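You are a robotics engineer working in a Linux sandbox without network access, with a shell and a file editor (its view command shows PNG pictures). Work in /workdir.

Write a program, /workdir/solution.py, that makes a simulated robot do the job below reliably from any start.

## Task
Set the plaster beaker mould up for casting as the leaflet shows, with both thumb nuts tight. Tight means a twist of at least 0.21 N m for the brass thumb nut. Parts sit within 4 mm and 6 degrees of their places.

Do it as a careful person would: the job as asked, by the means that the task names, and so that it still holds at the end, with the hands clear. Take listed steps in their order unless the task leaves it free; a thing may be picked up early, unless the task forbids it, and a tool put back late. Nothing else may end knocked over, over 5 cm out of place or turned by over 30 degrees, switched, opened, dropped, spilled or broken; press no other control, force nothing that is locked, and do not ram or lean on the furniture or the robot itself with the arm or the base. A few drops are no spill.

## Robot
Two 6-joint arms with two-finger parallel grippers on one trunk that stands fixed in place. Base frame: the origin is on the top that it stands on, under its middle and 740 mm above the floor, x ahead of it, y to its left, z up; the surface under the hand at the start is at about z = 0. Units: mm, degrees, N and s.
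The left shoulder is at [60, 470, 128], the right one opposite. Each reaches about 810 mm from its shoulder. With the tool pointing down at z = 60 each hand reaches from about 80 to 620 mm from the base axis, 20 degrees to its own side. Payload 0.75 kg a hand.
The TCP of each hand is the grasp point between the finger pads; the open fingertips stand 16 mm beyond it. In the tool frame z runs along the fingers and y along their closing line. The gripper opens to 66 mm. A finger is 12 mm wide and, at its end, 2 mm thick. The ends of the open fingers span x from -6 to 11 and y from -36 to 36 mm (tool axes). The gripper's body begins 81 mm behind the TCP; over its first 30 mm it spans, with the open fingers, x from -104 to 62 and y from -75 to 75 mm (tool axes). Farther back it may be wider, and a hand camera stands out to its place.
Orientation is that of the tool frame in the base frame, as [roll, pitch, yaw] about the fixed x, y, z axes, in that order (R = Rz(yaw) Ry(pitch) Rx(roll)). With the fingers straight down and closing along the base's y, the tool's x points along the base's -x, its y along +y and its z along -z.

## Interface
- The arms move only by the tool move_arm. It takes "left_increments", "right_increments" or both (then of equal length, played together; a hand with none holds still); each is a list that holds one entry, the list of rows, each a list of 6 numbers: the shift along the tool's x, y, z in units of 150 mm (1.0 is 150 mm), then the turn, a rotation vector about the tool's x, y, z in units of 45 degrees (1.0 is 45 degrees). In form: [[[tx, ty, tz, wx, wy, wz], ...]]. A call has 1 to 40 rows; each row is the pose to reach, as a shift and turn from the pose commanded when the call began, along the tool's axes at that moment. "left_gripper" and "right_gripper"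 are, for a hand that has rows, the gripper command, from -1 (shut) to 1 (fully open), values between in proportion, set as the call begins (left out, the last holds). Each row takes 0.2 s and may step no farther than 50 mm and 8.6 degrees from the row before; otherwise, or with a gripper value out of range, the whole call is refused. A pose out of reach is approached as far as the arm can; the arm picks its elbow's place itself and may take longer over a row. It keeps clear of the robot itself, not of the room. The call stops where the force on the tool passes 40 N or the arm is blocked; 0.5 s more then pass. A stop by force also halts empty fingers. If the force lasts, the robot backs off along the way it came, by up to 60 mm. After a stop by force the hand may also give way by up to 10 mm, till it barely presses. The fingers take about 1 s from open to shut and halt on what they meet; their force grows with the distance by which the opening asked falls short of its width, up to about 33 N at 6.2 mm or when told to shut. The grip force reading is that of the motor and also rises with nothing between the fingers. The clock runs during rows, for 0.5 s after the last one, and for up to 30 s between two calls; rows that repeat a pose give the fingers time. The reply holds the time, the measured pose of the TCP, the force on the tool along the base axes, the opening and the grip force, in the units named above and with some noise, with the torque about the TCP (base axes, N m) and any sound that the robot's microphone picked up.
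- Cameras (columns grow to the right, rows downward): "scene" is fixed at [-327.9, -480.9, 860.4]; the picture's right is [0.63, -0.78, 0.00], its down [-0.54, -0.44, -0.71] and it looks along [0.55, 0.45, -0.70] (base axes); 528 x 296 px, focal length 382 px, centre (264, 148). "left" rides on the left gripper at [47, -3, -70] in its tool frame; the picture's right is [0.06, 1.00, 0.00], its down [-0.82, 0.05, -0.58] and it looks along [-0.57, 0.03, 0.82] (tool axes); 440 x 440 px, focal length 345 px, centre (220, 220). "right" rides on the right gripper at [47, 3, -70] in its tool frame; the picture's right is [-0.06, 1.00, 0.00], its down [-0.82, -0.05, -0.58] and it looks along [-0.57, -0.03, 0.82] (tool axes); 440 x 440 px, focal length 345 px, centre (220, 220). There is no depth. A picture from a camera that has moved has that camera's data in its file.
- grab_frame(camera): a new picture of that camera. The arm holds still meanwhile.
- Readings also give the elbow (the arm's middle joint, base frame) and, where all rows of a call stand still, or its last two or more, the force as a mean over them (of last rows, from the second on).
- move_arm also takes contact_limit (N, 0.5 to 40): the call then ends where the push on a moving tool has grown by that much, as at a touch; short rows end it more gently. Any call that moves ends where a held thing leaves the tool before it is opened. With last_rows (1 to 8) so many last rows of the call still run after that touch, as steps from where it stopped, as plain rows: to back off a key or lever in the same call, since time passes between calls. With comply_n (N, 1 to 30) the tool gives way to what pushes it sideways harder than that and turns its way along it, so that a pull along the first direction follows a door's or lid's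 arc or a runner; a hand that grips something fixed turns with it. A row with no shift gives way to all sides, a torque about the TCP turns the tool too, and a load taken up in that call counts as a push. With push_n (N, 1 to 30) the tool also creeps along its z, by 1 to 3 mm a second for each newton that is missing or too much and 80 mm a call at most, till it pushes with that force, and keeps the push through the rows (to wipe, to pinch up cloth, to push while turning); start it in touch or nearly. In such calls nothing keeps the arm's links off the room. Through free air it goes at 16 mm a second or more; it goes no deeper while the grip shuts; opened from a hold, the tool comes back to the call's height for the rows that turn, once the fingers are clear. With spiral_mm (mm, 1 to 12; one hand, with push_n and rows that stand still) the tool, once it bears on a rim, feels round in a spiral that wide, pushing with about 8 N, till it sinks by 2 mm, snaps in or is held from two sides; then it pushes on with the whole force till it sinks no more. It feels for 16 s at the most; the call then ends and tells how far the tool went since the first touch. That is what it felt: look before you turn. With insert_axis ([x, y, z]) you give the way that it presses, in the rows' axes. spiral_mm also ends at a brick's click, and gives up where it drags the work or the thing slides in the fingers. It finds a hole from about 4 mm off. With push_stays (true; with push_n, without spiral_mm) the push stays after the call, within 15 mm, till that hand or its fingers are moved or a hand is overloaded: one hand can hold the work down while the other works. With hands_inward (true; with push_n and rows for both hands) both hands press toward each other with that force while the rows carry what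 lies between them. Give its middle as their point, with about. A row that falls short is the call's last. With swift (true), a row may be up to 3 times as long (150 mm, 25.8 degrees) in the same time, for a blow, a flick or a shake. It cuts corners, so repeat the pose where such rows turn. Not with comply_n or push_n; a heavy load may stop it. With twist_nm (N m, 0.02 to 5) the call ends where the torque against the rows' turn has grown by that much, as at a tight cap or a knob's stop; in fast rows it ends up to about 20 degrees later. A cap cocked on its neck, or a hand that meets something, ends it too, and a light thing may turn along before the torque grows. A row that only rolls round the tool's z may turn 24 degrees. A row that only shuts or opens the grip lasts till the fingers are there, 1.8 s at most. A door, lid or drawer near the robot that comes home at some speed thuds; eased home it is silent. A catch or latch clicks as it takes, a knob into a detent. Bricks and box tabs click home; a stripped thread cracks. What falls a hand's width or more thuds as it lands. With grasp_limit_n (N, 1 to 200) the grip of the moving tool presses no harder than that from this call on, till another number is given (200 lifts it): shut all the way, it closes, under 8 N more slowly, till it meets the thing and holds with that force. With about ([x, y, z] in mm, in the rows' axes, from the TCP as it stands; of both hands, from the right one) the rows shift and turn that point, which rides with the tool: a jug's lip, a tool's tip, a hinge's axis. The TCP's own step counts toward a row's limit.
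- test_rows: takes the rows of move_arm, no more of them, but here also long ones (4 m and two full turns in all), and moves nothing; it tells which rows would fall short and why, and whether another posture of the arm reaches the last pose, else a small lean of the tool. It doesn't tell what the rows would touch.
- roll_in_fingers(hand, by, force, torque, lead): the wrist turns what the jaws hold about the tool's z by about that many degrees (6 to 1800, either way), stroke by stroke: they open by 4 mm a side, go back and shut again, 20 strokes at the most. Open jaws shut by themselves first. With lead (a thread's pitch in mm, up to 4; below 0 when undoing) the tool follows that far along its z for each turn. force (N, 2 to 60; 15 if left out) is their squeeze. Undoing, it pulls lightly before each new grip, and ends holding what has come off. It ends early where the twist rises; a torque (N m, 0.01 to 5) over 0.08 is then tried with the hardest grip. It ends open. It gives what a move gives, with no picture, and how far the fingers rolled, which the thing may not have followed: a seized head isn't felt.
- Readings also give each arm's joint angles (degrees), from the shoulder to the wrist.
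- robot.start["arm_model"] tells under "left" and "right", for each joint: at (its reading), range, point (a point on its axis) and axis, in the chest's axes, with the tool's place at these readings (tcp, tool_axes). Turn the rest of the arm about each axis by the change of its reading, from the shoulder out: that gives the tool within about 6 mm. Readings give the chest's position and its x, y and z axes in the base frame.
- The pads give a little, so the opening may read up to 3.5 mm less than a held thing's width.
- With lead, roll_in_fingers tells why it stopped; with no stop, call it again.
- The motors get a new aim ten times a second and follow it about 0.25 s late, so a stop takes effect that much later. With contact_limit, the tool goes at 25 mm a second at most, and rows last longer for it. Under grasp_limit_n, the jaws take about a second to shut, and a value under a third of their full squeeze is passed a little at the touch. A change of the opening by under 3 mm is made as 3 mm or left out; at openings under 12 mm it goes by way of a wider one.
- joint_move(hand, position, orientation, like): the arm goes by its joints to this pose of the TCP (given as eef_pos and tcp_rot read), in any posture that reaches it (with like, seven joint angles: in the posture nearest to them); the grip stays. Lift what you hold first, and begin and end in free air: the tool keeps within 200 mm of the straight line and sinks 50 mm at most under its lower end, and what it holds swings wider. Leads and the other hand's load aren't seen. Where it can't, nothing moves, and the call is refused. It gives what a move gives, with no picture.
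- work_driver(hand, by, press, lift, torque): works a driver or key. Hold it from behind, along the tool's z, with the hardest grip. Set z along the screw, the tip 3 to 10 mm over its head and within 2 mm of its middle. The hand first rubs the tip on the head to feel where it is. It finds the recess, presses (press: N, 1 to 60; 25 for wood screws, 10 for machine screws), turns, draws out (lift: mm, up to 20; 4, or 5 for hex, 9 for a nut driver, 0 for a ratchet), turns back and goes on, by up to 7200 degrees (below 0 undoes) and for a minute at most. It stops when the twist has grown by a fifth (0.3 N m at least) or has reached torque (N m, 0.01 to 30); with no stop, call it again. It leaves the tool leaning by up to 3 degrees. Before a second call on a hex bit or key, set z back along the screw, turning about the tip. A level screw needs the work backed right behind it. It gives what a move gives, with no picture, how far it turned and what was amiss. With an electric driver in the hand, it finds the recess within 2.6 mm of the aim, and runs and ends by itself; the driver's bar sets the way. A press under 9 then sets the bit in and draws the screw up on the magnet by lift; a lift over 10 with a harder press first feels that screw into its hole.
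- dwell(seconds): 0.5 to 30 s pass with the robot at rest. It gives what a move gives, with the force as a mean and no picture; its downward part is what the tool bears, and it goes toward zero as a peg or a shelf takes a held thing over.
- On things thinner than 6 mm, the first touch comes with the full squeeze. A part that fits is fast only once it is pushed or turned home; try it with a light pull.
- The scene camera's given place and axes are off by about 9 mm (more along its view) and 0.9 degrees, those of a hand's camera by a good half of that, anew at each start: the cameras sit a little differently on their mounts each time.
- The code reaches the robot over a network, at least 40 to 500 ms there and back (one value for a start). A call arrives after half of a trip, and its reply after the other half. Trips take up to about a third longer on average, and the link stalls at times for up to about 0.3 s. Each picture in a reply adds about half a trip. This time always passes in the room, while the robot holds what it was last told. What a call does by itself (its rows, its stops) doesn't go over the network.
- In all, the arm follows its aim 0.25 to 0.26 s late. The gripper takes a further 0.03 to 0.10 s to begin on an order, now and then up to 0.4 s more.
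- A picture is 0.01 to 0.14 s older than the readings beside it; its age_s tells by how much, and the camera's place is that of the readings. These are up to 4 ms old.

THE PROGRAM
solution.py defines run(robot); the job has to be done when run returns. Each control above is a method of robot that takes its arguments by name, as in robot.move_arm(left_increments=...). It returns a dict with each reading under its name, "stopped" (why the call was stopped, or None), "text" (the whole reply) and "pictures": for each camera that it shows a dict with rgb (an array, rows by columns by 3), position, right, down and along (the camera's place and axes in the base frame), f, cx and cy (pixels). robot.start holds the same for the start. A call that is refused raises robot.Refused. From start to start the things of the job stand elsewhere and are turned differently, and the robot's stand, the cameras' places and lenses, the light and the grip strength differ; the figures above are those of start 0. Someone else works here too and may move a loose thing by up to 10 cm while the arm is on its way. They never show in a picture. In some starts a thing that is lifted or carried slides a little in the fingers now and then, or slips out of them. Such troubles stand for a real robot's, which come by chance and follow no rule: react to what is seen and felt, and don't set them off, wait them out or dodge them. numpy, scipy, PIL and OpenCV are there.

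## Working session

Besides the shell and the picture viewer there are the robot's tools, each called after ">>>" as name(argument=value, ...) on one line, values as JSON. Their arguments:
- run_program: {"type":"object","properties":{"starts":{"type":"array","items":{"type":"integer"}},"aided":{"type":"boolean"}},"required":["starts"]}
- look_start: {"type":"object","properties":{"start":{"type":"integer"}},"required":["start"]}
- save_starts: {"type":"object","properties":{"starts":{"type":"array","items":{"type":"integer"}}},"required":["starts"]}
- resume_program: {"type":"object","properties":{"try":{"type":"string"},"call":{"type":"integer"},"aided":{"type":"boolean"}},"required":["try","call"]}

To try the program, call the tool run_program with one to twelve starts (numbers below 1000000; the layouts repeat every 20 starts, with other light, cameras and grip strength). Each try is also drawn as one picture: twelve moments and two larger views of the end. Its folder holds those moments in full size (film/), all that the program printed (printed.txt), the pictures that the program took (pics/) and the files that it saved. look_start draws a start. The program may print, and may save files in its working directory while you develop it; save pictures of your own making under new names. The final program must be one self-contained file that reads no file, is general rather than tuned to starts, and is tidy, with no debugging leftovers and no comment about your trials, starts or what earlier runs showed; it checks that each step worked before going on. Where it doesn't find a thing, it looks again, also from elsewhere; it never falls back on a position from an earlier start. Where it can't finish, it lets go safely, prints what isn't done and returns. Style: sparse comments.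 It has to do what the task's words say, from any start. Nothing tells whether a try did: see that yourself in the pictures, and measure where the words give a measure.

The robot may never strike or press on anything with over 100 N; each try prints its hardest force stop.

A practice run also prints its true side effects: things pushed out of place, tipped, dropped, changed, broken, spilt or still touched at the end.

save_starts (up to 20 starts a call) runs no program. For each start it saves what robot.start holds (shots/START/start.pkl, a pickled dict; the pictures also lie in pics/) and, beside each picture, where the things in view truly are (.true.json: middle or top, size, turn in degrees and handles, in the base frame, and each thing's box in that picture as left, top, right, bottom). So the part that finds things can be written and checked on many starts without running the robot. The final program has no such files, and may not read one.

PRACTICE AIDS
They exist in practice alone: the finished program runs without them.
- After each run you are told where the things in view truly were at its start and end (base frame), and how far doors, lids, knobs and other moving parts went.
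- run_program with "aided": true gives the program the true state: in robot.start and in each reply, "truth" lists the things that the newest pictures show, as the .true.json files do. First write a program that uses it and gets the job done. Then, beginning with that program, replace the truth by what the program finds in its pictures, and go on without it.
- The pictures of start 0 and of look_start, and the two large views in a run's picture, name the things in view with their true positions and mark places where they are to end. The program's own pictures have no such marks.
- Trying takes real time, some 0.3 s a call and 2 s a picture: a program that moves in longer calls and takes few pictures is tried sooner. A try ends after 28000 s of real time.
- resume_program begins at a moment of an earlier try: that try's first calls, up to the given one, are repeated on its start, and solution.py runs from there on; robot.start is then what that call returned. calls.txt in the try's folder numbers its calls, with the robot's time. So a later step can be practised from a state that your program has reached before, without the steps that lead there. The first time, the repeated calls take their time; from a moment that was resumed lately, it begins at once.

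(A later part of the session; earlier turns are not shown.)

```bash
cd /workdir; cat src/h_eyes.py; cat src/e_hand.py
```

```text
# ---------------------------------------------------------------- looking

REST = (0, 200, 300, -18)
SURVEY = [(35, 200, 300, -18), (70, 200, 300, -18), (70, 380, 290, -10), (48, 380, 290, -10), (25, 350, 290, -14)]
GOOD_FIT = 0.52


def upright(T, about):
    """The pose T, turned about that point of it till its z is up."""
    centre, axis = pose(point(T, about)), unit(np.cross(T[:3, 2], UP))
    return centre @ pose(turn=axis * tilt(T)) @ inv(centre) @ T


def leaflets(views):
    return [Thing(LEAFLET, where) for _, where in candidates(LEAFLET, views, spin(1, 27), range(-20, 21, 2), 1)]


class Scout(Room):
    """Moves the cameras about and keeps the room's picture up to date."""

    def __init__(self, hands):
        super().__init__(hands)
        self.calibration = Calibration(hands)
        self.base = Thing(BASE, self.calibration.base(), self.calibration.base)

    def go(self, hand, q, **options):
        self.park(hand.other)
        self.travel(hand, q, **options)

    def park(self, hand):
        if abs(hand.joints - hand.posture(*REST)).max() > 10:
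            self.travel(hand, hand.posture(*REST))

    def travel(self, hand, q, opening=None):
        """Goes by a free way. The fingers take the opening once they are up."""
        up, across, down = self.route(hand, q)
        if len(up) and opening is not None and abs(opening - hand.width) > 3:
            hand.swing(up)
            up = []
        if not hand.aim_known:
            hand.swing(up, across, opening=opening)
            hand.take_aim()
            up, across = [], across[-1:]
        hand.swing(up, across, down, opening=opening)

    def view_of(self, hand, target, distances, worth):
        """Looks at the target from the free place that is worth most, by its camera pose and joints."""
        lean, sway, roll, distance = np.array(list(product(range(-20, 50, 5), range(-30, 31, 10),
                                                           range(-135, 136, 45), distances))).T
        T = hand.bearing(target) @ spin(1, -lean) @ spin(0, sway) @ DOWN @ spin(2, roll)
        cameras = T @ hand.mount()
        T[:, :3, 3] = target - cameras[:, :3, 3] - distance[:, None] * (cameras[:, :3, :3] @ (0, -0.12, 0.99))
        q = hand.solve(T)
        q = q[hand.reaches(q, 3)]
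        for k in np.argsort(-worth(hand.camera(q), q))[:300]:
            if self.arm_gap(hand, q[k]) > 35:
                self.go(hand, q[k], opening=WIDEST)
                return [hand.look()]
        return []

    def another_view(self, hand, thing, target, distance, views):
        """Looks at a thing's place from near by, where nothing is in the way, and unlike the views so far."""
        spots = target + 0.2 * thing.shape.size * spin(2, np.arange(0, 360, 90))[:, :3, 0]

        def worth(cameras, q):
            eyes = cameras[:, :3, 3]
            ways = unit(eyes - target)
            value = -norm((q - hand.joints) * (1, 1, 1, 1, 1, 0.3), axis=1) - 150 * ramp(ways[:, 2], 0.7, 0)
            for view in views:
                value -= 150 * ramp(ways @ unit(view.camera[:3, 3] - target), 0.6, 1)
            for other, spot in product(self.besides(thing), spots):
                back = inv(other.pose)
                value -= 25 * other.shape.hides(apply(back, eyes), point(back, spot))
            return value

        return self.view_of(hand, target, distance * np.array([1, 1.15, 1.3]), worth)

    def views_round(self, thing, target, distance, count):
        views = []
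        for hand in sorted(count * self.hands, key=lambda hand: norm(hand.shoulder - target)):
            views += self.another_view(hand, thing, target, distance, views) if len(views) < count else []
        return views

    def bench_views(self, thing):
        return [view for side, (x, y) in product(SIDES, [(200, 330), (430, 330), (430, 90), (200, 90)])
                for view in self.views_round(thing, np.array([x, y * side, 30.0]), 300, 1)]

    def overview(self, shift=0):
        views = []
        for hand in self.hands:
            self.park(hand.other)
            self.park(hand)
            for bearing, *place in SURVEY:
                hand.swing([hand.posture(bearing + shift, *place)])
                views.append(hand.look())
            hand.swing([hand.posture(*REST)])
        return views

    def survey(self):
        for hand in self.hands:
            rest = hand.posture(*REST)
            hand.swing([np.r_[hand.joints[0], rest[1:5], hand.joints[5]]], [rest])
            hand.take_aim()
        views = []
        for shift in (0, 8, -8):
            views += self.overview(shift)
            try:
                for hand in self.hands:
                    self.calibration.see_fingers([view for view in views if view.arm is hand])
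                self.find_base(views)
                return views
            except Trouble as trouble:
                failure = trouble
        raise failure

    def find_base(self, views):
        found = candidates(PLATE, views, pose(BOARD_TOP * UP), range(0, 180, 4), 1)
        if not found:
            raise Trouble("the base is not in sight")
        self.calibration.x[-3:] = *found[0][1][:2, 3], heading(found[0][1])
        self.things = [self.base] + leaflets(views)
        close = []
        for hand, (roll, lean) in product(self.hands, [(-135, 25), (-45, 10), (45, 10), (135, 25)]):
            for view in self.view_of(hand, point(self.base.pose, 48 * UP), (300, 330, 360), lambda _, q: -abs(
                    q[:, 5] - roll) - abs(180 - q[:, [1, 2, 4]].sum(1) - lean) - 0.4 * abs(q[:, 3])):
                close.append((view, self.calibration.see_base(view)))
        for view in [view for view, fit in close if not fit] + views:
            self.calibration.see_base(view)
        if {view.arm for view, fit in close if fit} != set(self.hands):
            raise Trouble("the base doesn't show clearly")
        views += [view for view, _ in close]
        self.things = [self.base] + leaflets(views)
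        self.level += list(apply(self.base.pose, 0.6 * PLATE.inner)[:, :2])

    def find_label(self, views):
        """Turns the base's frame so that the label is on its -y side."""
        faces = np.array([[(x, 69.8 * side, z) for x in range(-40, 41, 5) for z in (8, 12)] for side in SIDES])

        def size(cameras, side):
            eye = point(inv(self.base.pose) @ cameras, (0, 0, 0)) - (0, 70 * side, 10)
            return 7000 * side * eye[..., 1] / norm(eye, axis=-1) ** 2

        for attempt in range(5):
            vote = 0
            for view, (side, face) in product(views, zip(SIDES, faces)):
                camera, spots = view.camera, apply(self.base.pose, face)
                at = view.index(view.pixels(apply(inv(camera), spots)))
                shown = view.free[at]
                for thing in self.besides(self.base):
                    back = inv(thing.pose)
                    shown &= ~thing.shape.hides(apply(back, spots), point(back, camera[:3, 3]), -3)
                vote += side * max(0, size(camera, side) - 5) * (shown * (2 * view.colour("blue", at) - 1)).mean()
            if abs(vote) > 1.5:
                self.calibration.x[-1] += 180 * (vote < 0)
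                return
            side = SIDES[(self.base.pose[0, 1] < 0) ^ (attempt // 2 % 2)]
            target = point(self.base.pose, (0, 70 * side, 10))
            hand = sorted(self.hands, key=lambda h: -size(pose(h.shoulder), side))[attempt % 2]
            views += self.view_of(hand, target, (220, 270, 320), lambda cameras, _: size(cameras, side))
        raise Trouble("the base's label doesn't show")

    def levelled(self, fit, others):
        """The fitted pose, or the level one next to it if that suits as well."""
        if tilt(fit.pose) > 25:
            return fit.pose
        level = Fit(fit.shape, [view for view, _, _ in fit.views], upright(fit.pose, fit.shape.hi * UP),
                    [3, 3, 3, 0.2, 0.2, fit.doubt[5, 5] ** 0.5], others).adjust()
        return level.pose if level.quality > fit.quality - 0.04 else fit.pose

    def find_parts(self, views, parts):
        order = [FOOT, HALF, COLLAR, BAR, HOOP, FUNNEL, NUT]
        self.things += parts
        for part in sorted(parts, key=lambda part: order.index(part.shape)):
            for fit in search(part.shape, views, self.besides(), part.kind.turns)[:1]:
                if fit.quality > GOOD_FIT:
                    part.found(self.levelled(fit, self.besides()))
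            for fit in search(RING, views, self.besides(), [0])[:1] if part.shape is FUNNEL else []:
                if fit.quality > GOOD_FIT and len(fit.views) > 1:
                    self.things.append(Thing(RING, self.levelled(fit, self.besides())))
        self.level += [thing.middle[:2] for thing in self.besides() if tilt(thing.pose) < 2 and thing.pose[2, 3] > 8]
        # What lies beyond the board's ends isn't known.
        ends = np.min(self.level, 0)[1] - CLUTTER.hi[1] - 110, np.max(self.level, 0)[1] + CLUTTER.hi[1] + 110
        self.clutter = [Thing(CLUTTER, pose((0, y, 0))) for y in ends]

    def relocate(self, part):
        """Finds a lost part, looking where it was and then all over the bench."""
        def hunt(views):
            return search(part.shape, views, self.besides(), part.kind.turns, True) if views else []

        views, tried = self.views_round(part, part.middle, 270, 2) if part.middle[2] > -100 else [], []
        for attempt in range(5):
            views += self.bench_views(part) if attempt == 1 else []
            places = [point(fit.pose, part.shape.middle) for fit in hunt(views) if fit.quality > 0.35]
            for place in [place for place in places if all(norm(place - other) > 40 for other in tried)][:1]:
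                close = self.views_round(part, place, 130 + 0.55 * part.shape.size, 3)
                fits = [fit for fit in hunt(close) if fit.quality > GOOD_FIT and len(fit.views) > 1]
                if fits:
                    fit = max(fits, key=lambda fit: fit.evidence)
                    _log("hunt %.2f/%d" % (fit.quality, len(fit.views)), fit=fit)
                    return part.found(self.levelled(fit, self.besides()))
                views, tried = views + close, tried + [place]
        raise Trouble(f"the {part.name} is not in sight")

    def check_base(self):
        """Looks at the base, and for it if it has gone from its place. Returns the views."""
        for _ in range(3):
            self.calibration.loosen(1, 0.5)
            views = self.views_round(self.base, point(self.base.pose, 80 * UP), 270, 2)
            if any([self.calibration.see_base(view, self.besides(self.base)) for view in views]):
                return views
            for _, T in candidates(PLATE, self.overview(), pose(BOARD_TOP * UP), range(0, 180, 4), 1):
                turn = (heading(inv(self.base.pose) @ T) + 90) % 180 - 90
                self.calibration.x[-3:] += *(T - self.base.pose)[:2, 3], turn
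                self.calibration.loosen(15, 6)
        raise Trouble("the base is not in sight")

    def refit(self, part, views, shift, turn, guesses=(), ways=()):
        """The part's best fit near its known pose or near one of the guesses. Ways are further likely nudges."""
        doubt = np.diag([shift] * 3 + [turn, turn, turn if len(part.kind.turns) > 1 else 0.01]) ** 2
        doubt, fits = doubt + sum(np.outer(way, way) for way in ways), []
        for guess, seed in product([part.pose, *guesses], range(3)):
            fit = Fit(part.shape, views, guess, doubt, self.besides(part))
            fits.append(fit.explore(seed=seed).adjust() if seed else fit.adjust((8, 5, 3, 2)))
        return max(fits, key=lambda fit: fit.quality - 0.005 * fit.x @ inv(doubt) @ fit.x)

    def track(self, part, view, spans, ways=()):
        """The part's fit within the first span of shift and turn, or within a wider one if that gains enough."""
        fit = self.refit(part, [view], *spans[0])
        for shift, turn, gain in spans[1:]:
            if fit.quality < 1 - 2.5 * gain:
                wider = self.refit(part, [view], shift, turn, ways=ways)
                fit = wider if wider.quality > fit.quality + gain else fit
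        return fit


def blend(A, B, shares):
    return A @ nudge(np.asarray(shares)[:, None] * between(A, B))


def eased(steps):
    t = np.arange(1, steps + 1) / steps
    return t * t * (3 - 2 * t) * 0.8 + 0.2 * t


class Hand(Arm):
    """Moves one arm. Its joints sag, and stick until the command leads them by a certain angle."""

    def __init__(self, robot, side):
        super().__init__(side, robot.start)
        self.robot, self.other, self.held = robot, None, None
        self.aim, self.aim_known = self.forward(self.joints), False
        self.learnt = np.zeros((2, 6))

    def lead(self, q, way):
        """How far the command has to lie from the joints q to move them that way."""
        load = np.sin(np.radians(q[..., 1:2] + self.crook)) * np.eye(6)[1]
        sag, stick = (0, 0.76, 0.3, 0, 0.05, 0) + 1.2 * load, (0.18, 0.8, 0.35, 0.1, 0.2, 0.2) + 0.5 * load
        if self.held:
            fore = np.sin(np.radians(q[..., 1:2] + q[..., 2:3]))
            sag = sag + self.held.kind.weight * (0.06 * load + fore * (0, 0.06, 0.02, 0, 0, 0))
        return self.learnt[0] - sag + way * (stick + self.learnt[1])

    def call(self, control, **arguments):
        try:
            reply = getattr(self.robot, control)(**arguments)
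        except self.robot.Refused as refusal:
            raise Trouble(f"a move was refused: {refusal}") from refusal
        self.read(reply)
        self.other.read(reply)
        return reply

    def take_aim(self):
        """Makes the commanded pose known, in free air."""
        T = self.forward(self.joints + self.lead(self.joints, 0))
        self.call("joint_move", hand=self.side, position=T[:3, 3].tolist(), like=self.angles,
                  orientation=Rotation.from_matrix(T[:3, :3]).as_euler("xyz", degrees=True).tolist())
        self.aim, self.aim_known = T, True

    def play(self, aims, opening=None, **options):
        if opening is not None:
            options[self.side + "_gripper"] = float(np.clip(opening / WIDEST * 2 - 1, -1, 1))
        rows = []
        for A, B in zip([self.aim, *aims], aims):
            change = between(A, B)
            steps = int(max(norm(change[:3]) / 48, norm(change[3:]) / 8.3)) + 1
            rows += list(blend(A, B, np.arange(1, steps + 1) / steps))
        while rows:
            changes = between(self.aim, np.array(rows[:40]))
            count = np.argmax(np.r_[norm(changes[:, 3:], axis=1) > 168, True])
            options[self.side + "_increments"] = [(changes[:count] / np.repeat([150, 45], 3)).tolist()]
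            reply = self.call("move_arm", **options)
            self.aim, rows = rows[count - 1], rows[count:]
            if reply["stopped"] or "out of reach" in reply["text"]:
                for hand in (self, self.other):
                    hand.aim, hand.aim_known = hand.forward(hand.joints), False
                reason = str(reply["stopped"] or "a pose was out of reach")
                self.balks += [] if "held thing" in reason else [self.joints]
                raise (Knock if "force" in reason or "block" in reason else Trouble)(reason)

    def follow(self, path, **options):
        """Goes through a list of joint readings."""
        path = np.vstack([self.joints, path])
        if not self.reaches(path[-1], -2) or self.reaches(self.joints) and not self.reaches(path, -3).all():
            raise Trouble(f"a place is out of the {self.side} arm's reach")
        ways = np.sign(np.diff(path, axis=0))
        ways = np.vstack([ways[0], ways])
        before = self.inverse(self.aim)
        commands = np.where(np.ptp(path, axis=0) > 0.03, path + self.lead(path, ways), before)
        slack = abs(commands[0] - before).max() > 0.8
        rest = norm(np.ptp(path, axis=0)) > 3
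        self.play(self.forward([*commands[0 if slack else 1:], *[commands[-1]] * int(rest)]), **options)
        moved = abs(path[-1] - path[max(0, len(path) - 3)]) > 0.03
        surprise = np.clip(path[-1] - self.joints, -0.5, 0.5) * moved
        self.learnt[0] = self.learnt[0] * (0.7 if rest else 1) + 0.3 * surprise
        self.learnt[1] = np.clip(self.learnt[1] + 0.08 * surprise * ways[-1], -0.1, 0.5)

    def swing(self, *legs, pace=40, **options):
        """Goes along legs of joint readings, slowing down at the end of each."""
        path = [self.joints]
        for leg in filter(len, legs):
            corners = np.vstack([path[-1], leg])
            T = self.forward(np.linspace(corners[:-1], corners[1:], 9))
            change = between(T[:-1], T[1:])
            way = np.r_[0, np.maximum(norm(change[..., :3], axis=2), 5 * norm(change[..., 3:], axis=2)).sum(0).cumsum()]
            if way[-1] > 0.5:
                stops = way[-1] * eased(int(1.3 * way[-1] / pace) + 2)
                path += list(np.transpose([np.interp(stops, way, joint) for joint in corners.T]))
        self.follow(path[1:] or path, **options)

    def slide(self, T, pace=15, **options):
        """Goes along a straight line to the true pose T."""
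        change = between(self.tool(), T)
        steps = int(1.3 * max(norm(change[:3]), 2 * norm(change[3:])) / pace) + 1
        self.follow(self.solve(blend(self.tool(), T, eased(steps))), **options)

    def steer(self, miss):
        """The shift of the command that takes a small miss out. The waist's slack has to be crossed for it."""
        frame = spin(2, self.joints[0])[:3, :3]
        out, aside, _ = miss @ frame
        way = np.sign(aside) * (abs(aside) > 0.3)
        slack = np.radians(self.joints[0] + 0.15 * way - self.inverse(self.aim)[0])
        slack *= norm((self.aim[:3, 3] - self.shoulder)[:2])
        return frame @ (0.7 * out, way * max(way * (aside + slack), 0.7 * abs(aside)), 0)

    def wiggle(self, size, down):
        """Sinks while the wrist circles and twists, so that a part that bears on a rim finds its way in."""
        a = np.linspace(0, 4 * np.pi, 17)[1:]
        turns = np.c_[np.zeros((16, 3)), np.cos(a), np.sin(a), 1.6 * np.sin(1.5 * a)]
        turns *= np.degrees(size / self.hand) * np.minimum(1, 2 * np.sin(a / 4))[:, None]
        self.play(self.forward(self.inverse(raised(self.aim, -down * a / a[-1])) + turns))

    def lower(self, target, tip, entry, home, until, wiggles=(1.8, 3, 4.5), push=1.5, stride=2.5):
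        """Steps down through the poses target(height), to the height until or till it bears with that push.

        Above the height entry, the tool's point tip is kept on its way. Held up above the height home, it wiggles.
        """
        heights, free, wiggles = [np.inf, np.inf], [self.force[2]], list(wiggles)
        for _ in range(70):
            height = (point(self.tool(), tip) - point(target(0), tip))[2]
            heights.append(height)
            bears = self.force[2] - np.median(free) > push + (0 if heights[-3] - height < 0.6 * stride else 8.5)
            if height < until + 0.5 or bears and (height < home or not wiggles):
                return
            if bears:
                self.wiggle(wiggles.pop(0), 1)
                continue
            moving = heights[-2] - height > 0.4 * stride
            free += [self.force[2]] * int(moving)
            down = 2 * stride if home + 6 < height < entry - 6 else np.clip(height - until, 1.5, stride)
            miss = np.clip(point(target(height - down), tip) - point(self.tool(), tip), -2, 2)
            self.play([pose(self.steer(miss) * (moving and height > entry - 1) - down * UP) @ self.aim])

    def relax(self):
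        self.play([self.forward(self.joints + self.lead(self.joints, 0))])

    def grip(self, opening, **options):
        self.play([self.aim] * 4, opening, **options)
        for _ in range(4):
            before = self.width
            if abs(before - opening) > 3:
                self.call("dwell", seconds=0.5)
            if abs(self.width - before) < 1:
                return

    def look(self):
        view = View(self, self.robot.grab_frame(camera=self.side)["pictures"][self.side])
        self.joints = view.joints
        return view

    def posture(self, bearing, radius, height, lean):
        """Joints for a pose around the shoulder; the bearing counts toward the other arm."""
        turn = spin(2, -np.sign(self.shoulder[1]) * bearing)
        return self.inverse(pose(self.shoulder * FLAT) @ turn @ pose((radius, 0, height)) @ spin(1, -lean) @ DOWN)
```

```bash
cd /workdir; cat dev/lib.py dev/pics.py dev/build.sh dev/tail.py; ls runs | tail -15; ls runs/050_start218; sed -n 70,95p runs/050_start218/calls.txt | cut -c1-250
```

```text
import glob,pickle,time,sys,json,os
os.environ.setdefault('OPENBLAS_NUM_THREADS','1')
for _f in sorted(glob.glob('/workdir/src/*.py')): exec(compile(open(_f).read(),_f,'exec'))
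np.set_printoptions(suppress=True,linewidth=200,precision=2)
def draw(view,items,z=1.2,text='',crop=None):
    o=cv2.resize(np.ascontiguousarray(view.rgb[...,::-1].astype(np.uint8)),None,fx=z,fy=z,interpolation=cv2.INTER_CUBIC)
    for it in items:
        s=Sighting(view,it[0],it[1],2,it[2] if len(it)>2 else ())
        if not s.count: continue
        m,p,sc=s.misses(it[1])
        for u,g in zip(view.pixels(p),(abs(m)<sc)&(s.weight>.3)):
            cv2.circle(o,tuple(np.round(((u+.5)*z-.5)*8).astype(int)),7,(0,255,0) if g else (0,0,255),-1,cv2.LINE_AA,3)
    o=o[::-1,::-1].copy()
    cv2.putText(o,text,(3,14),0,0.45,(0,255,255),1)
    return o
def mont(ims,c=4,f='/workdir/v/a.png'):
    ims=list(ims);c=min(c,len(ims))
    while len(ims)%c:ims.append(ims[0]*0)
    cv2.imwrite(f,np.vstack([np.hstack(ims[i:i+c]) for i in range(0,len(ims),c)]))
def oldviews(run,s):
    start=pickle.load(open(f'/workdir/shots/{s}/start.pkl','rb'));arms={h:Arm(h,start) for h in('left','right')};V=[]
    for r in pickle.load(open(f'/workdir/runs/{run}/log.pkl','rb'))[0]:
        a=arms[r['h']];a.read(r['read']);v=View(a,r['pictures'][r['h']]);v.tag=r['tag'];V.append(v)
    return arms,V
def trace(run):
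    d=glob.glob(f'/workdir/runs/{run}')[0];L=pickle.load(open(d+'/trace.pkl','rb'))
    F={k:sorted(glob.glob(f'{d}/pics/*_{k}.png'),key=lambda f:int(os.path.basename(f).split('_')[0])) for k in('left','right','scene')}
    for name,kw,r in L:
        if isinstance(r,str): continue
        for k,p in (r.get('pictures') or {}).items():
            if 'resumed' not in r or k in (r['resumed'] or ()): p['file']=F[k].pop(0)
    assert not any(F.values())
    return L
def pic(p): return dict(p,rgb=cv2.imread(p['file'])[...,::-1])
def surveyed(run):
    L=trace(run);arms={h:Arm(h,L[0][2]) for h in('left','right')};V=[]
    tags={e[2]:e[0] for e in pickle.load(open(f'/workdir/runs/{run}/extra.pkl','rb'))}
    for i,(name,kw,r) in enumerate(L):
        if name=='grab_frame':
            v=View(arms[kw['camera']],pic(r['pictures'][kw['camera']]));v.tag=tags[i];V.append(v)
        else: [a.read(r) for a in arms.values()]
    return arms,V
RUNS=[os.path.basename(d) for d in sorted(glob.glob('/workdir/runs/009_*')+glob.glob('/workdir/runs/012_*'),key=lambda d:int(d.split('start')[1]))]
def truth(s): return json.load(open(f'/workdir/shots/{s%20}/pics/000_scene.true.json'))['things']
NAMES={'foot':FOOT,'half':HALF,'hoop':HOOP,'collar':COLLAR,'bar':BAR,'slip funnel':FUNNEL,'nut':NUT,'ring':RING}
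def kind(t): return next((k for k in NAMES if t['name'].endswith(k) or k=='foot' and 'foot' in t['name']),None)
def calibrated(r):
    cal=pickle.load(open('/tmp/cal.pkl','rb'));arms,V=surveyed(r);C=Calibration(list(arms.values()));C.x[:]=cal[r][0]
    for a,b in zip(arms.values(),cal[r][1]): a.balance=b
    tr=truth(int(r.split('start')[1]));tb=tr[0]
    W=pose((*tb['centre'][:2],12))@spin(2,tb['yaw']+180*round((C.x[-1]-tb['yaw'])/180))
    return arms,V,C,tr,C.base()@inv(W)
def crop(v,items,c,R,n=260,text='',show=True):
    p=point(inv(v.camera),c);u=v.pixels(p);z=n/(2*R*v.focal/p[2]);M=np.array([[-z,0,n/2+z*u[0]],[0,-z,n/2+z*u[1]]])
    o=cv2.warpAffine(np.ascontiguousarray(v.rgb[...,::-1].astype(np.uint8)),M,(n,n),flags=cv2.INTER_CUBIC)
    for sh,T in items if show else ():
        T=inv(v.camera)@T;s=Sighting(v,sh,T,2)
        if not s.count: continue
        m,p,sc=s.misses(T)
        for u,g in zip(v.pixels(p),(abs(m)<sc)&(s.weight>.3)): cv2.circle(o,tuple(np.round(M@np.r_[u,1]*8).astype(int)),6,(0,255,0) if g else (0,0,255),-1,cv2.LINE_AA,3)
    cv2.putText(o,text,(3,14),0,0.45,(0,255,255),1);return o
def dims(make,d,groups,doubt=(1,1,1,.3,.3,.01),steps=(1,.5,.25)):
    d=np.array(d,float)
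    def score(d):
        sh=make(*d);t=0
        for v,T in groups:
            f=Fit(sh,[v],T,doubt).adjust((4,2));P=inv(v.camera)@f.pose;s=Sighting(v,sh,P,3);m,_,sc=s.misses(P);t+=(s.weight/(1+(m/sc/.7)**2)).sum()/(s.count+1)
        return t/len(groups)
    b=b0=score(d)
    for st in steps:
        for i in list(range(len(d)))*2:
            for sg in (-1,1):
                e=d.copy();e[i]+=sg*st;c=score(e)
                if c>b+1e-4: b,d=c,e;break
    print(d,round(b0,3),round(b,3));return d
class End(BaseException): pass
class Fake:
    class Refused(Exception): pass
    def __init__(s,run,upto=10**6):
        s.L=trace(run)[:upto+1];s.n=0;s.start=s.full(s.L[0][2])
    def full(s,r): return dict(r,pictures={k:pic(p) for k,p in (r.get('pictures') or {}).items()})
    def __getattr__(s,name):
        def g(**kw):
            s.n+=1
            if s.n>=len(s.L) or s.L[s.n][0]!=name: raise End(s.n)
            if isinstance(s.L[s.n][2],str): raise s.Refused(s.L[s.n][2])
            return s.full(s.L[s.n][2])
        return g
def surveyjob(run):
    R=Fake(run);H=[Hand(R,s) for s in('left','right')];H[0].other,H[1].other=H[::-1];J=Job(H);V=J.survey();J.find_base(V);return J,V
def fits(pattern,shape,tag=''):
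    "yields (fit record, views) with calibrated arms"
    for run in sorted(glob.glob('/workdir/runs/'+pattern)):
        run=os.path.basename(run);L=trace(run)
        for f in pickle.load(open(f'/workdir/runs/{run}/fits.pkl','rb')):
            if f['shape']!=shape or tag not in f['tag']:continue
            arms={h:Arm(h,L[0][2]) for h in('left','right')};C=Calibration(list(arms.values()));C.x[:]=f['cal'];V=[]
            for a,b in zip(arms.values(),f['balance']):a.balance=b
            for n,w in f['views']:
                h=L[n][1]['camera'];arms[h].width=w;V.append(View(arms[h],pic(L[n][2]['pictures'][h])))
            f['run']=run;f['base']=C.base();f['truth']=L[n][2].get('truth');f['screens']=[Thing(globals()[s],T) for s,T in f['things'] if not(s==shape and (shape=='BASE' or norm(T-f['guess'])<1e-6))];yield f,V
def dims2(make,d,groups,doubt=(1,1,1,.2,.2,.5),steps=(1,.5,.25)):
    d=np.array(d,float)
    def score(d):
        sh=make(*d);t=0
        for V,T,S in groups:
            f=Fit(sh,V,T,doubt,S).adjust((6,3))
            for v,b,sc in f.views:
                s=Sighting(v,sh,b@f.pose,4,sc);m,_,k=s.misses(b@f.pose);t+=(s.weight/(1+(m/k/.7)**2)).sum()/(s.count+1)/len(V)
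        return t/len(groups)
    b=b0=score(d)
    for st in steps:
        for i in list(range(len(d)))*2:
            for sg in (-1,1):
                e=d.copy();e[i]+=sg*st;c=score(e)
                if c>b+1e-4: b,d=c,e;break
    print(d,round(b0,3),round(b,3));return d
def state(run,n,shape=None):
    "arms, calibration, view and fit record at picture call n"
    L=trace(run);F=[f for f in pickle.load(open(f'/workdir/runs/{run}/fits.pkl','rb')) if f['shape']]
    arms={h:Arm(h,L[0][2]) for h in('left','right')};C=Calibration(list(arms.values()))
    def at(n):
        k=max(i for i in range(n) if isinstance(L[i][2],dict) and 'left_width' in L[i][2]);[a.read(L[k][2]) for a in arms.values()]
        fs=[f for f in F if f['n']==n and f['shape']==shape];g=(fs or [f for f in F if f['n']<=n])[-1];C.x[:]=g['cal']
        for a,b in zip(arms.values(),g['balance']):a.balance=b
        h=L[n][1]['camera'];v=View(arms[h],pic(L[n][2]['pictures'][h]));v.n=n;return v,fs,g
    return (L,F,C,at) if n is None else at(n)
def _log(*a,**k):print(*a)
def job(run,n):
    "a Job rebuilt from the last fit record at or before call n"
    L=trace(run);f=[f for f in pickle.load(open(f'/workdir/runs/{run}/fits.pkl','rb')) if f['shape'] and f['n']<=n][-1]
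    class R:start=L[0][2];Refused=KeyError
    H=[Hand(R,s) for s in('left','right')];H[0].other,H[1].other=H[::-1];J=Job(H);J.calibration.x[:]=f['cal'];J.calibration.doubt=f['caldoubt'];J.level=f['level']
    k=max(i for i in range(n+1) if isinstance(L[i][2],dict) and 'left_width' in L[i][2])
    for h,b in zip(H,f['balance']):h.balance=b;h.read(L[k][2])
    P=list(J.parts.values())
    for s,T in f['things']:
        sh=globals()[s]
        if sh is BASE:t=J.base
        elif P and P[0].shape is sh:t=P.pop(0);t.put(T);t.lost=T[2,3]<-500
        else:t=Thing(sh,T)
        J.things.append(t)
    def view(m):
        h=H[L[m][1]['camera']=='right'];w=h.width;h.width=next(L[i][2][h.side+'_width'] for i in range(m,-1,-1) if isinstance(L[i][2],dict) and 'left_width' in L[i][2]);v=View(h,pic(L[m][2]['pictures'][h.side]));h.width=w;v.n=m;return v
    J.view,J.L=view,L;return J
def rawview(run,n,width=55):
    "View of call n of a final-build run, nominal calibration"
    C=[int(l.split()[0]) for l in open(f'/workdir/runs/{run}/calls.txt') if 'grab' in l]
    F=sorted([f for f in glob.glob(f'/workdir/runs/{run}/pics/*.png') if not os.path.basename(f).startswith('000')],key=lambda f:int(os.path.basename(f).split('_')[0]))
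    f=F[C.index(n)];j=json.load(open(f[:-3]+'json'));h='left' if 'left' in f else 'right'
    a=Arm(h,pickle.load(open('/workdir/shots/0/start.pkl','rb')));a.width=width
    return View(a,dict(j,rgb=cv2.imread(f)[...,::-1]))
# usage: pics.py RUN:call,call RUN:call ... (final-build runs) -> v/a.png
import sys,glob,os,cv2,numpy as np
I=[]
for a in sys.argv[1:]:
    run,ns=a.split(':');C=[l.split() for l in open(f'/workdir/runs/{run}/calls.txt') if 'grab' in l]
    F=sorted([f for f in glob.glob(f'/workdir/runs/{run}/pics/*.png') if not os.path.basename(f).startswith('000')],key=lambda f:int(os.path.basename(f).split('_')[0]))
    M={int(c[0]):f for c,f in zip(C,F)}
    for n in map(int,ns.split(',')):
        o=cv2.resize(cv2.imread(M[n])[::-1,::-1],(250,250));cv2.putText(o,run[-3:]+':'+str(n),(3,16),0,.55,(0,255,255),1);I.append(o)
while len(I)%6:I.append(I[0]*0)
cv2.imwrite('/workdir/v/a.png',np.vstack([np.hstack(I[i:i+6]) for i in range(0,len(I),6)]))
cd /workdir; if [ $# -gt 0 ]; then cat src/*.py "$@" > solution.py; else cat src/*.py | grep -v '^ *_log(' > solution.py; fi; python3 -m py_compile solution.py

import pickle as _pk, time as _tm, traceback as _tb
_L=[];_F=[]
class _Rec:
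    def __init__(s,robot):
        s._r=robot;s.start=robot.start;s.Refused=robot.Refused;_L.append(('start',{},s._slim(robot.start)))
    def _slim(s,r):
        r=dict(r)
        if r.get('pictures'): r['pictures']={k:{a:b for a,b in p.items() if a!='rgb'} for k,p in r['pictures'].items()}
        return r
    def __getattr__(s,name):
        f=getattr(s._r,name)
        def g(**kw):
            import sys;fr=sys._getframe(1);who=[]
            while fr and fr.f_code.co_name!='run': who.append(fr.f_code.co_name);fr=fr.f_back
            try: r=f(**kw)
            except s.Refused as e:
                _L.append((name,kw,str(e)));raise
            _L.append((name,kw,dict(s._slim(r),who=who)));return r
        return g
def _wrap(cls,name,after):
    f=getattr(cls,name)
    def w(*a,**k):
        r=f(*a,**k);after(r,*a);return r
    setattr(cls,name,w)
def _sn(shape): return next(k for k,v in globals().items() if v is shape)
def _fit(tag,f):
    if f is None: _F.append(dict(tag=tag,n=len(_L)-1,shape=None));return
    _F.append(dict(tag=tag,n=len(_L)-1,shape=_sn(f.shape),pose=f.pose,guess=f.guess,q=f.quality,support=f.support,count=f.count,x=f.x,doubt=f.doubt,cal=_J[0].calibration.x.copy(),caldoubt=_J[0].calibration.doubt.copy(),level=_J[0].level,
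        balance=[h.balance for h in _J[0].hands],things=[(_sn(t.shape),t.pose) for t in _J[0].things],views=[(v.n,v.width) for v,b,s in f.views]))
def _who():
    import sys;n=sys._getframe(3).f_code.co_name;return sys._getframe(4).f_code.co_name if n=="track" else n
_J=[]
_wrap(View,'__init__',lambda r,s,*a:setattr(s,'n',len(_L)-1))
_wrap(Scout,'__init__',lambda r,s,*a:_J.append(s))
_wrap(Scout,'refit',lambda r,*a:_fit(_who(),r))
_wrap(Calibration,'see_base',lambda r,*a:_fit('base',r))
_T=[];_S=Counter()
def _log(*a,loud=0,fit=None):
    t=' '.join(map(str,a));_T.append('%d %s'%(len(_L)-1,t));_S[(t.split() or [''])[0]]+=1
    if fit:_fit(t.split()[0],fit)
    if t.startswith('DONE'):print('%s@%d p%d l%d s%d|'%(t[5:9],len(_L),_S['plan'],_S['low'],_S['saw']),end='');_S.clear()
    if loud:print('<%d %s>'%(len(_L)-1,t),end='')
def _why():
    t=str(__import__("sys").exc_info()[1]);return '!','slip' if 'left the tool' in t else t[:70]
_run=run
def run(robot):
    try: _run(_Rec(robot))
    except Exception: print(*[f"{f.name}:{f.lineno}" for f in _tb.extract_tb(__import__("sys").exc_info()[2])][2:],_tb.format_exc().strip().split("\n")[-1][:200])
    finally: open('log.txt','w').write('\n'.join(_T)+'\n');_pk.dump(_L,open('trace.pkl','wb'));_pk.dump(_F,open('fits.pkl','wb'))
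046_start200
047_start200
048_start121
049_start121
050_start210
050_start211
050_start212
050_start213
050_start214
050_start215
050_start216
050_start217
050_start218
050_start219
051_start218
calls.txt
film
film.png
pics
printed.txt
solution.py
70 172.3 s move_arm
71 173.5 s move_arm
72 174.1 s grab_frame
73 175.9 s move_arm
74 178.0 s move_arm
75 180.2 s move_arm
76 183.0 s move_arm
77 183.5 s grab_frame
78 191.1 s move_arm
79 191.5 s grab_frame
80 194.3 s move_arm
81 194.7 s grab_frame
82 197.2 s move_arm
83 199.3 s move_arm
84 204.1 s move_arm
85 205.3 s joint_move
86 206.7 s move_arm
87 207.3 s grab_frame
88 213.9 s move_arm
89 216.1 s move_arm
90 216.5 s grab_frame
91 219.9 s move_arm
92 220.4 s grab_frame
93 226.5 s move_arm
94 227.0 s grab_frame
95 234.2 s move_arm
```

```bash
cd /workdir; ls -la runs/051_start218 runs/051_start218/pics | head -30; cat runs/051_start218/printed.txt | head -20 | cut -c1-400; cat runs/051_start218/solution.py | head -20; python3 dev/pics.py 050_start218:77,79,81,87,90,92
```

```text
runs/051_start218:
total 1516
drwxr-xr-x   3 agent agent    4096 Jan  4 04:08 .
drwxr-xr-x 161 agent agent    4096 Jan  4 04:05 ..
-rw-r--r--   1 agent agent    1663 Jan  1  1970 calls.txt
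drwxr-xr-x   2 agent agent    4096 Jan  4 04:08 film
-rw-r--r--   1 agent agent 1526015 Jan  1  1970 film.png
-rw-r--r--   1 agent agent     466 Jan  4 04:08 printed.txt
-rw-r--r--   1 agent agent     266 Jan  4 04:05 solution.py
{'left_eef_pos': [288.9, 300.2, 103.9], 'left_tcp_rot': [178.4, 6.3, 92.7], 'left_wrist_force': [-0.9, 0.0, 8.7], 'left_torque': [0.09, 0.13, -0.05], 'left_width': 34.2, 'left_grasp_force': 0.0}
["left joints allow a turn about the tool's z of: [120.0, -230.0]", 'stops so far: 1, the hardest at 60 N', 'stopped in row 6 (left hand): the force on the tool passed its limit at 60 N (the readings are from after the stop); the commanded pose is now the measured one']
def run(robot):
    s=robot.start
    print({k:s[k] for k in s if k.startswith('left') and ('width' in k or 'force' in k or 'eef' in k or 'rot' in k or 'torque' in k)});print([l for l in s['text'].split('\n') if not l.startswith(('left_','right_','chest','time'))])ls: cannot access 'runs/051_start218/pics': No such file or directory
```

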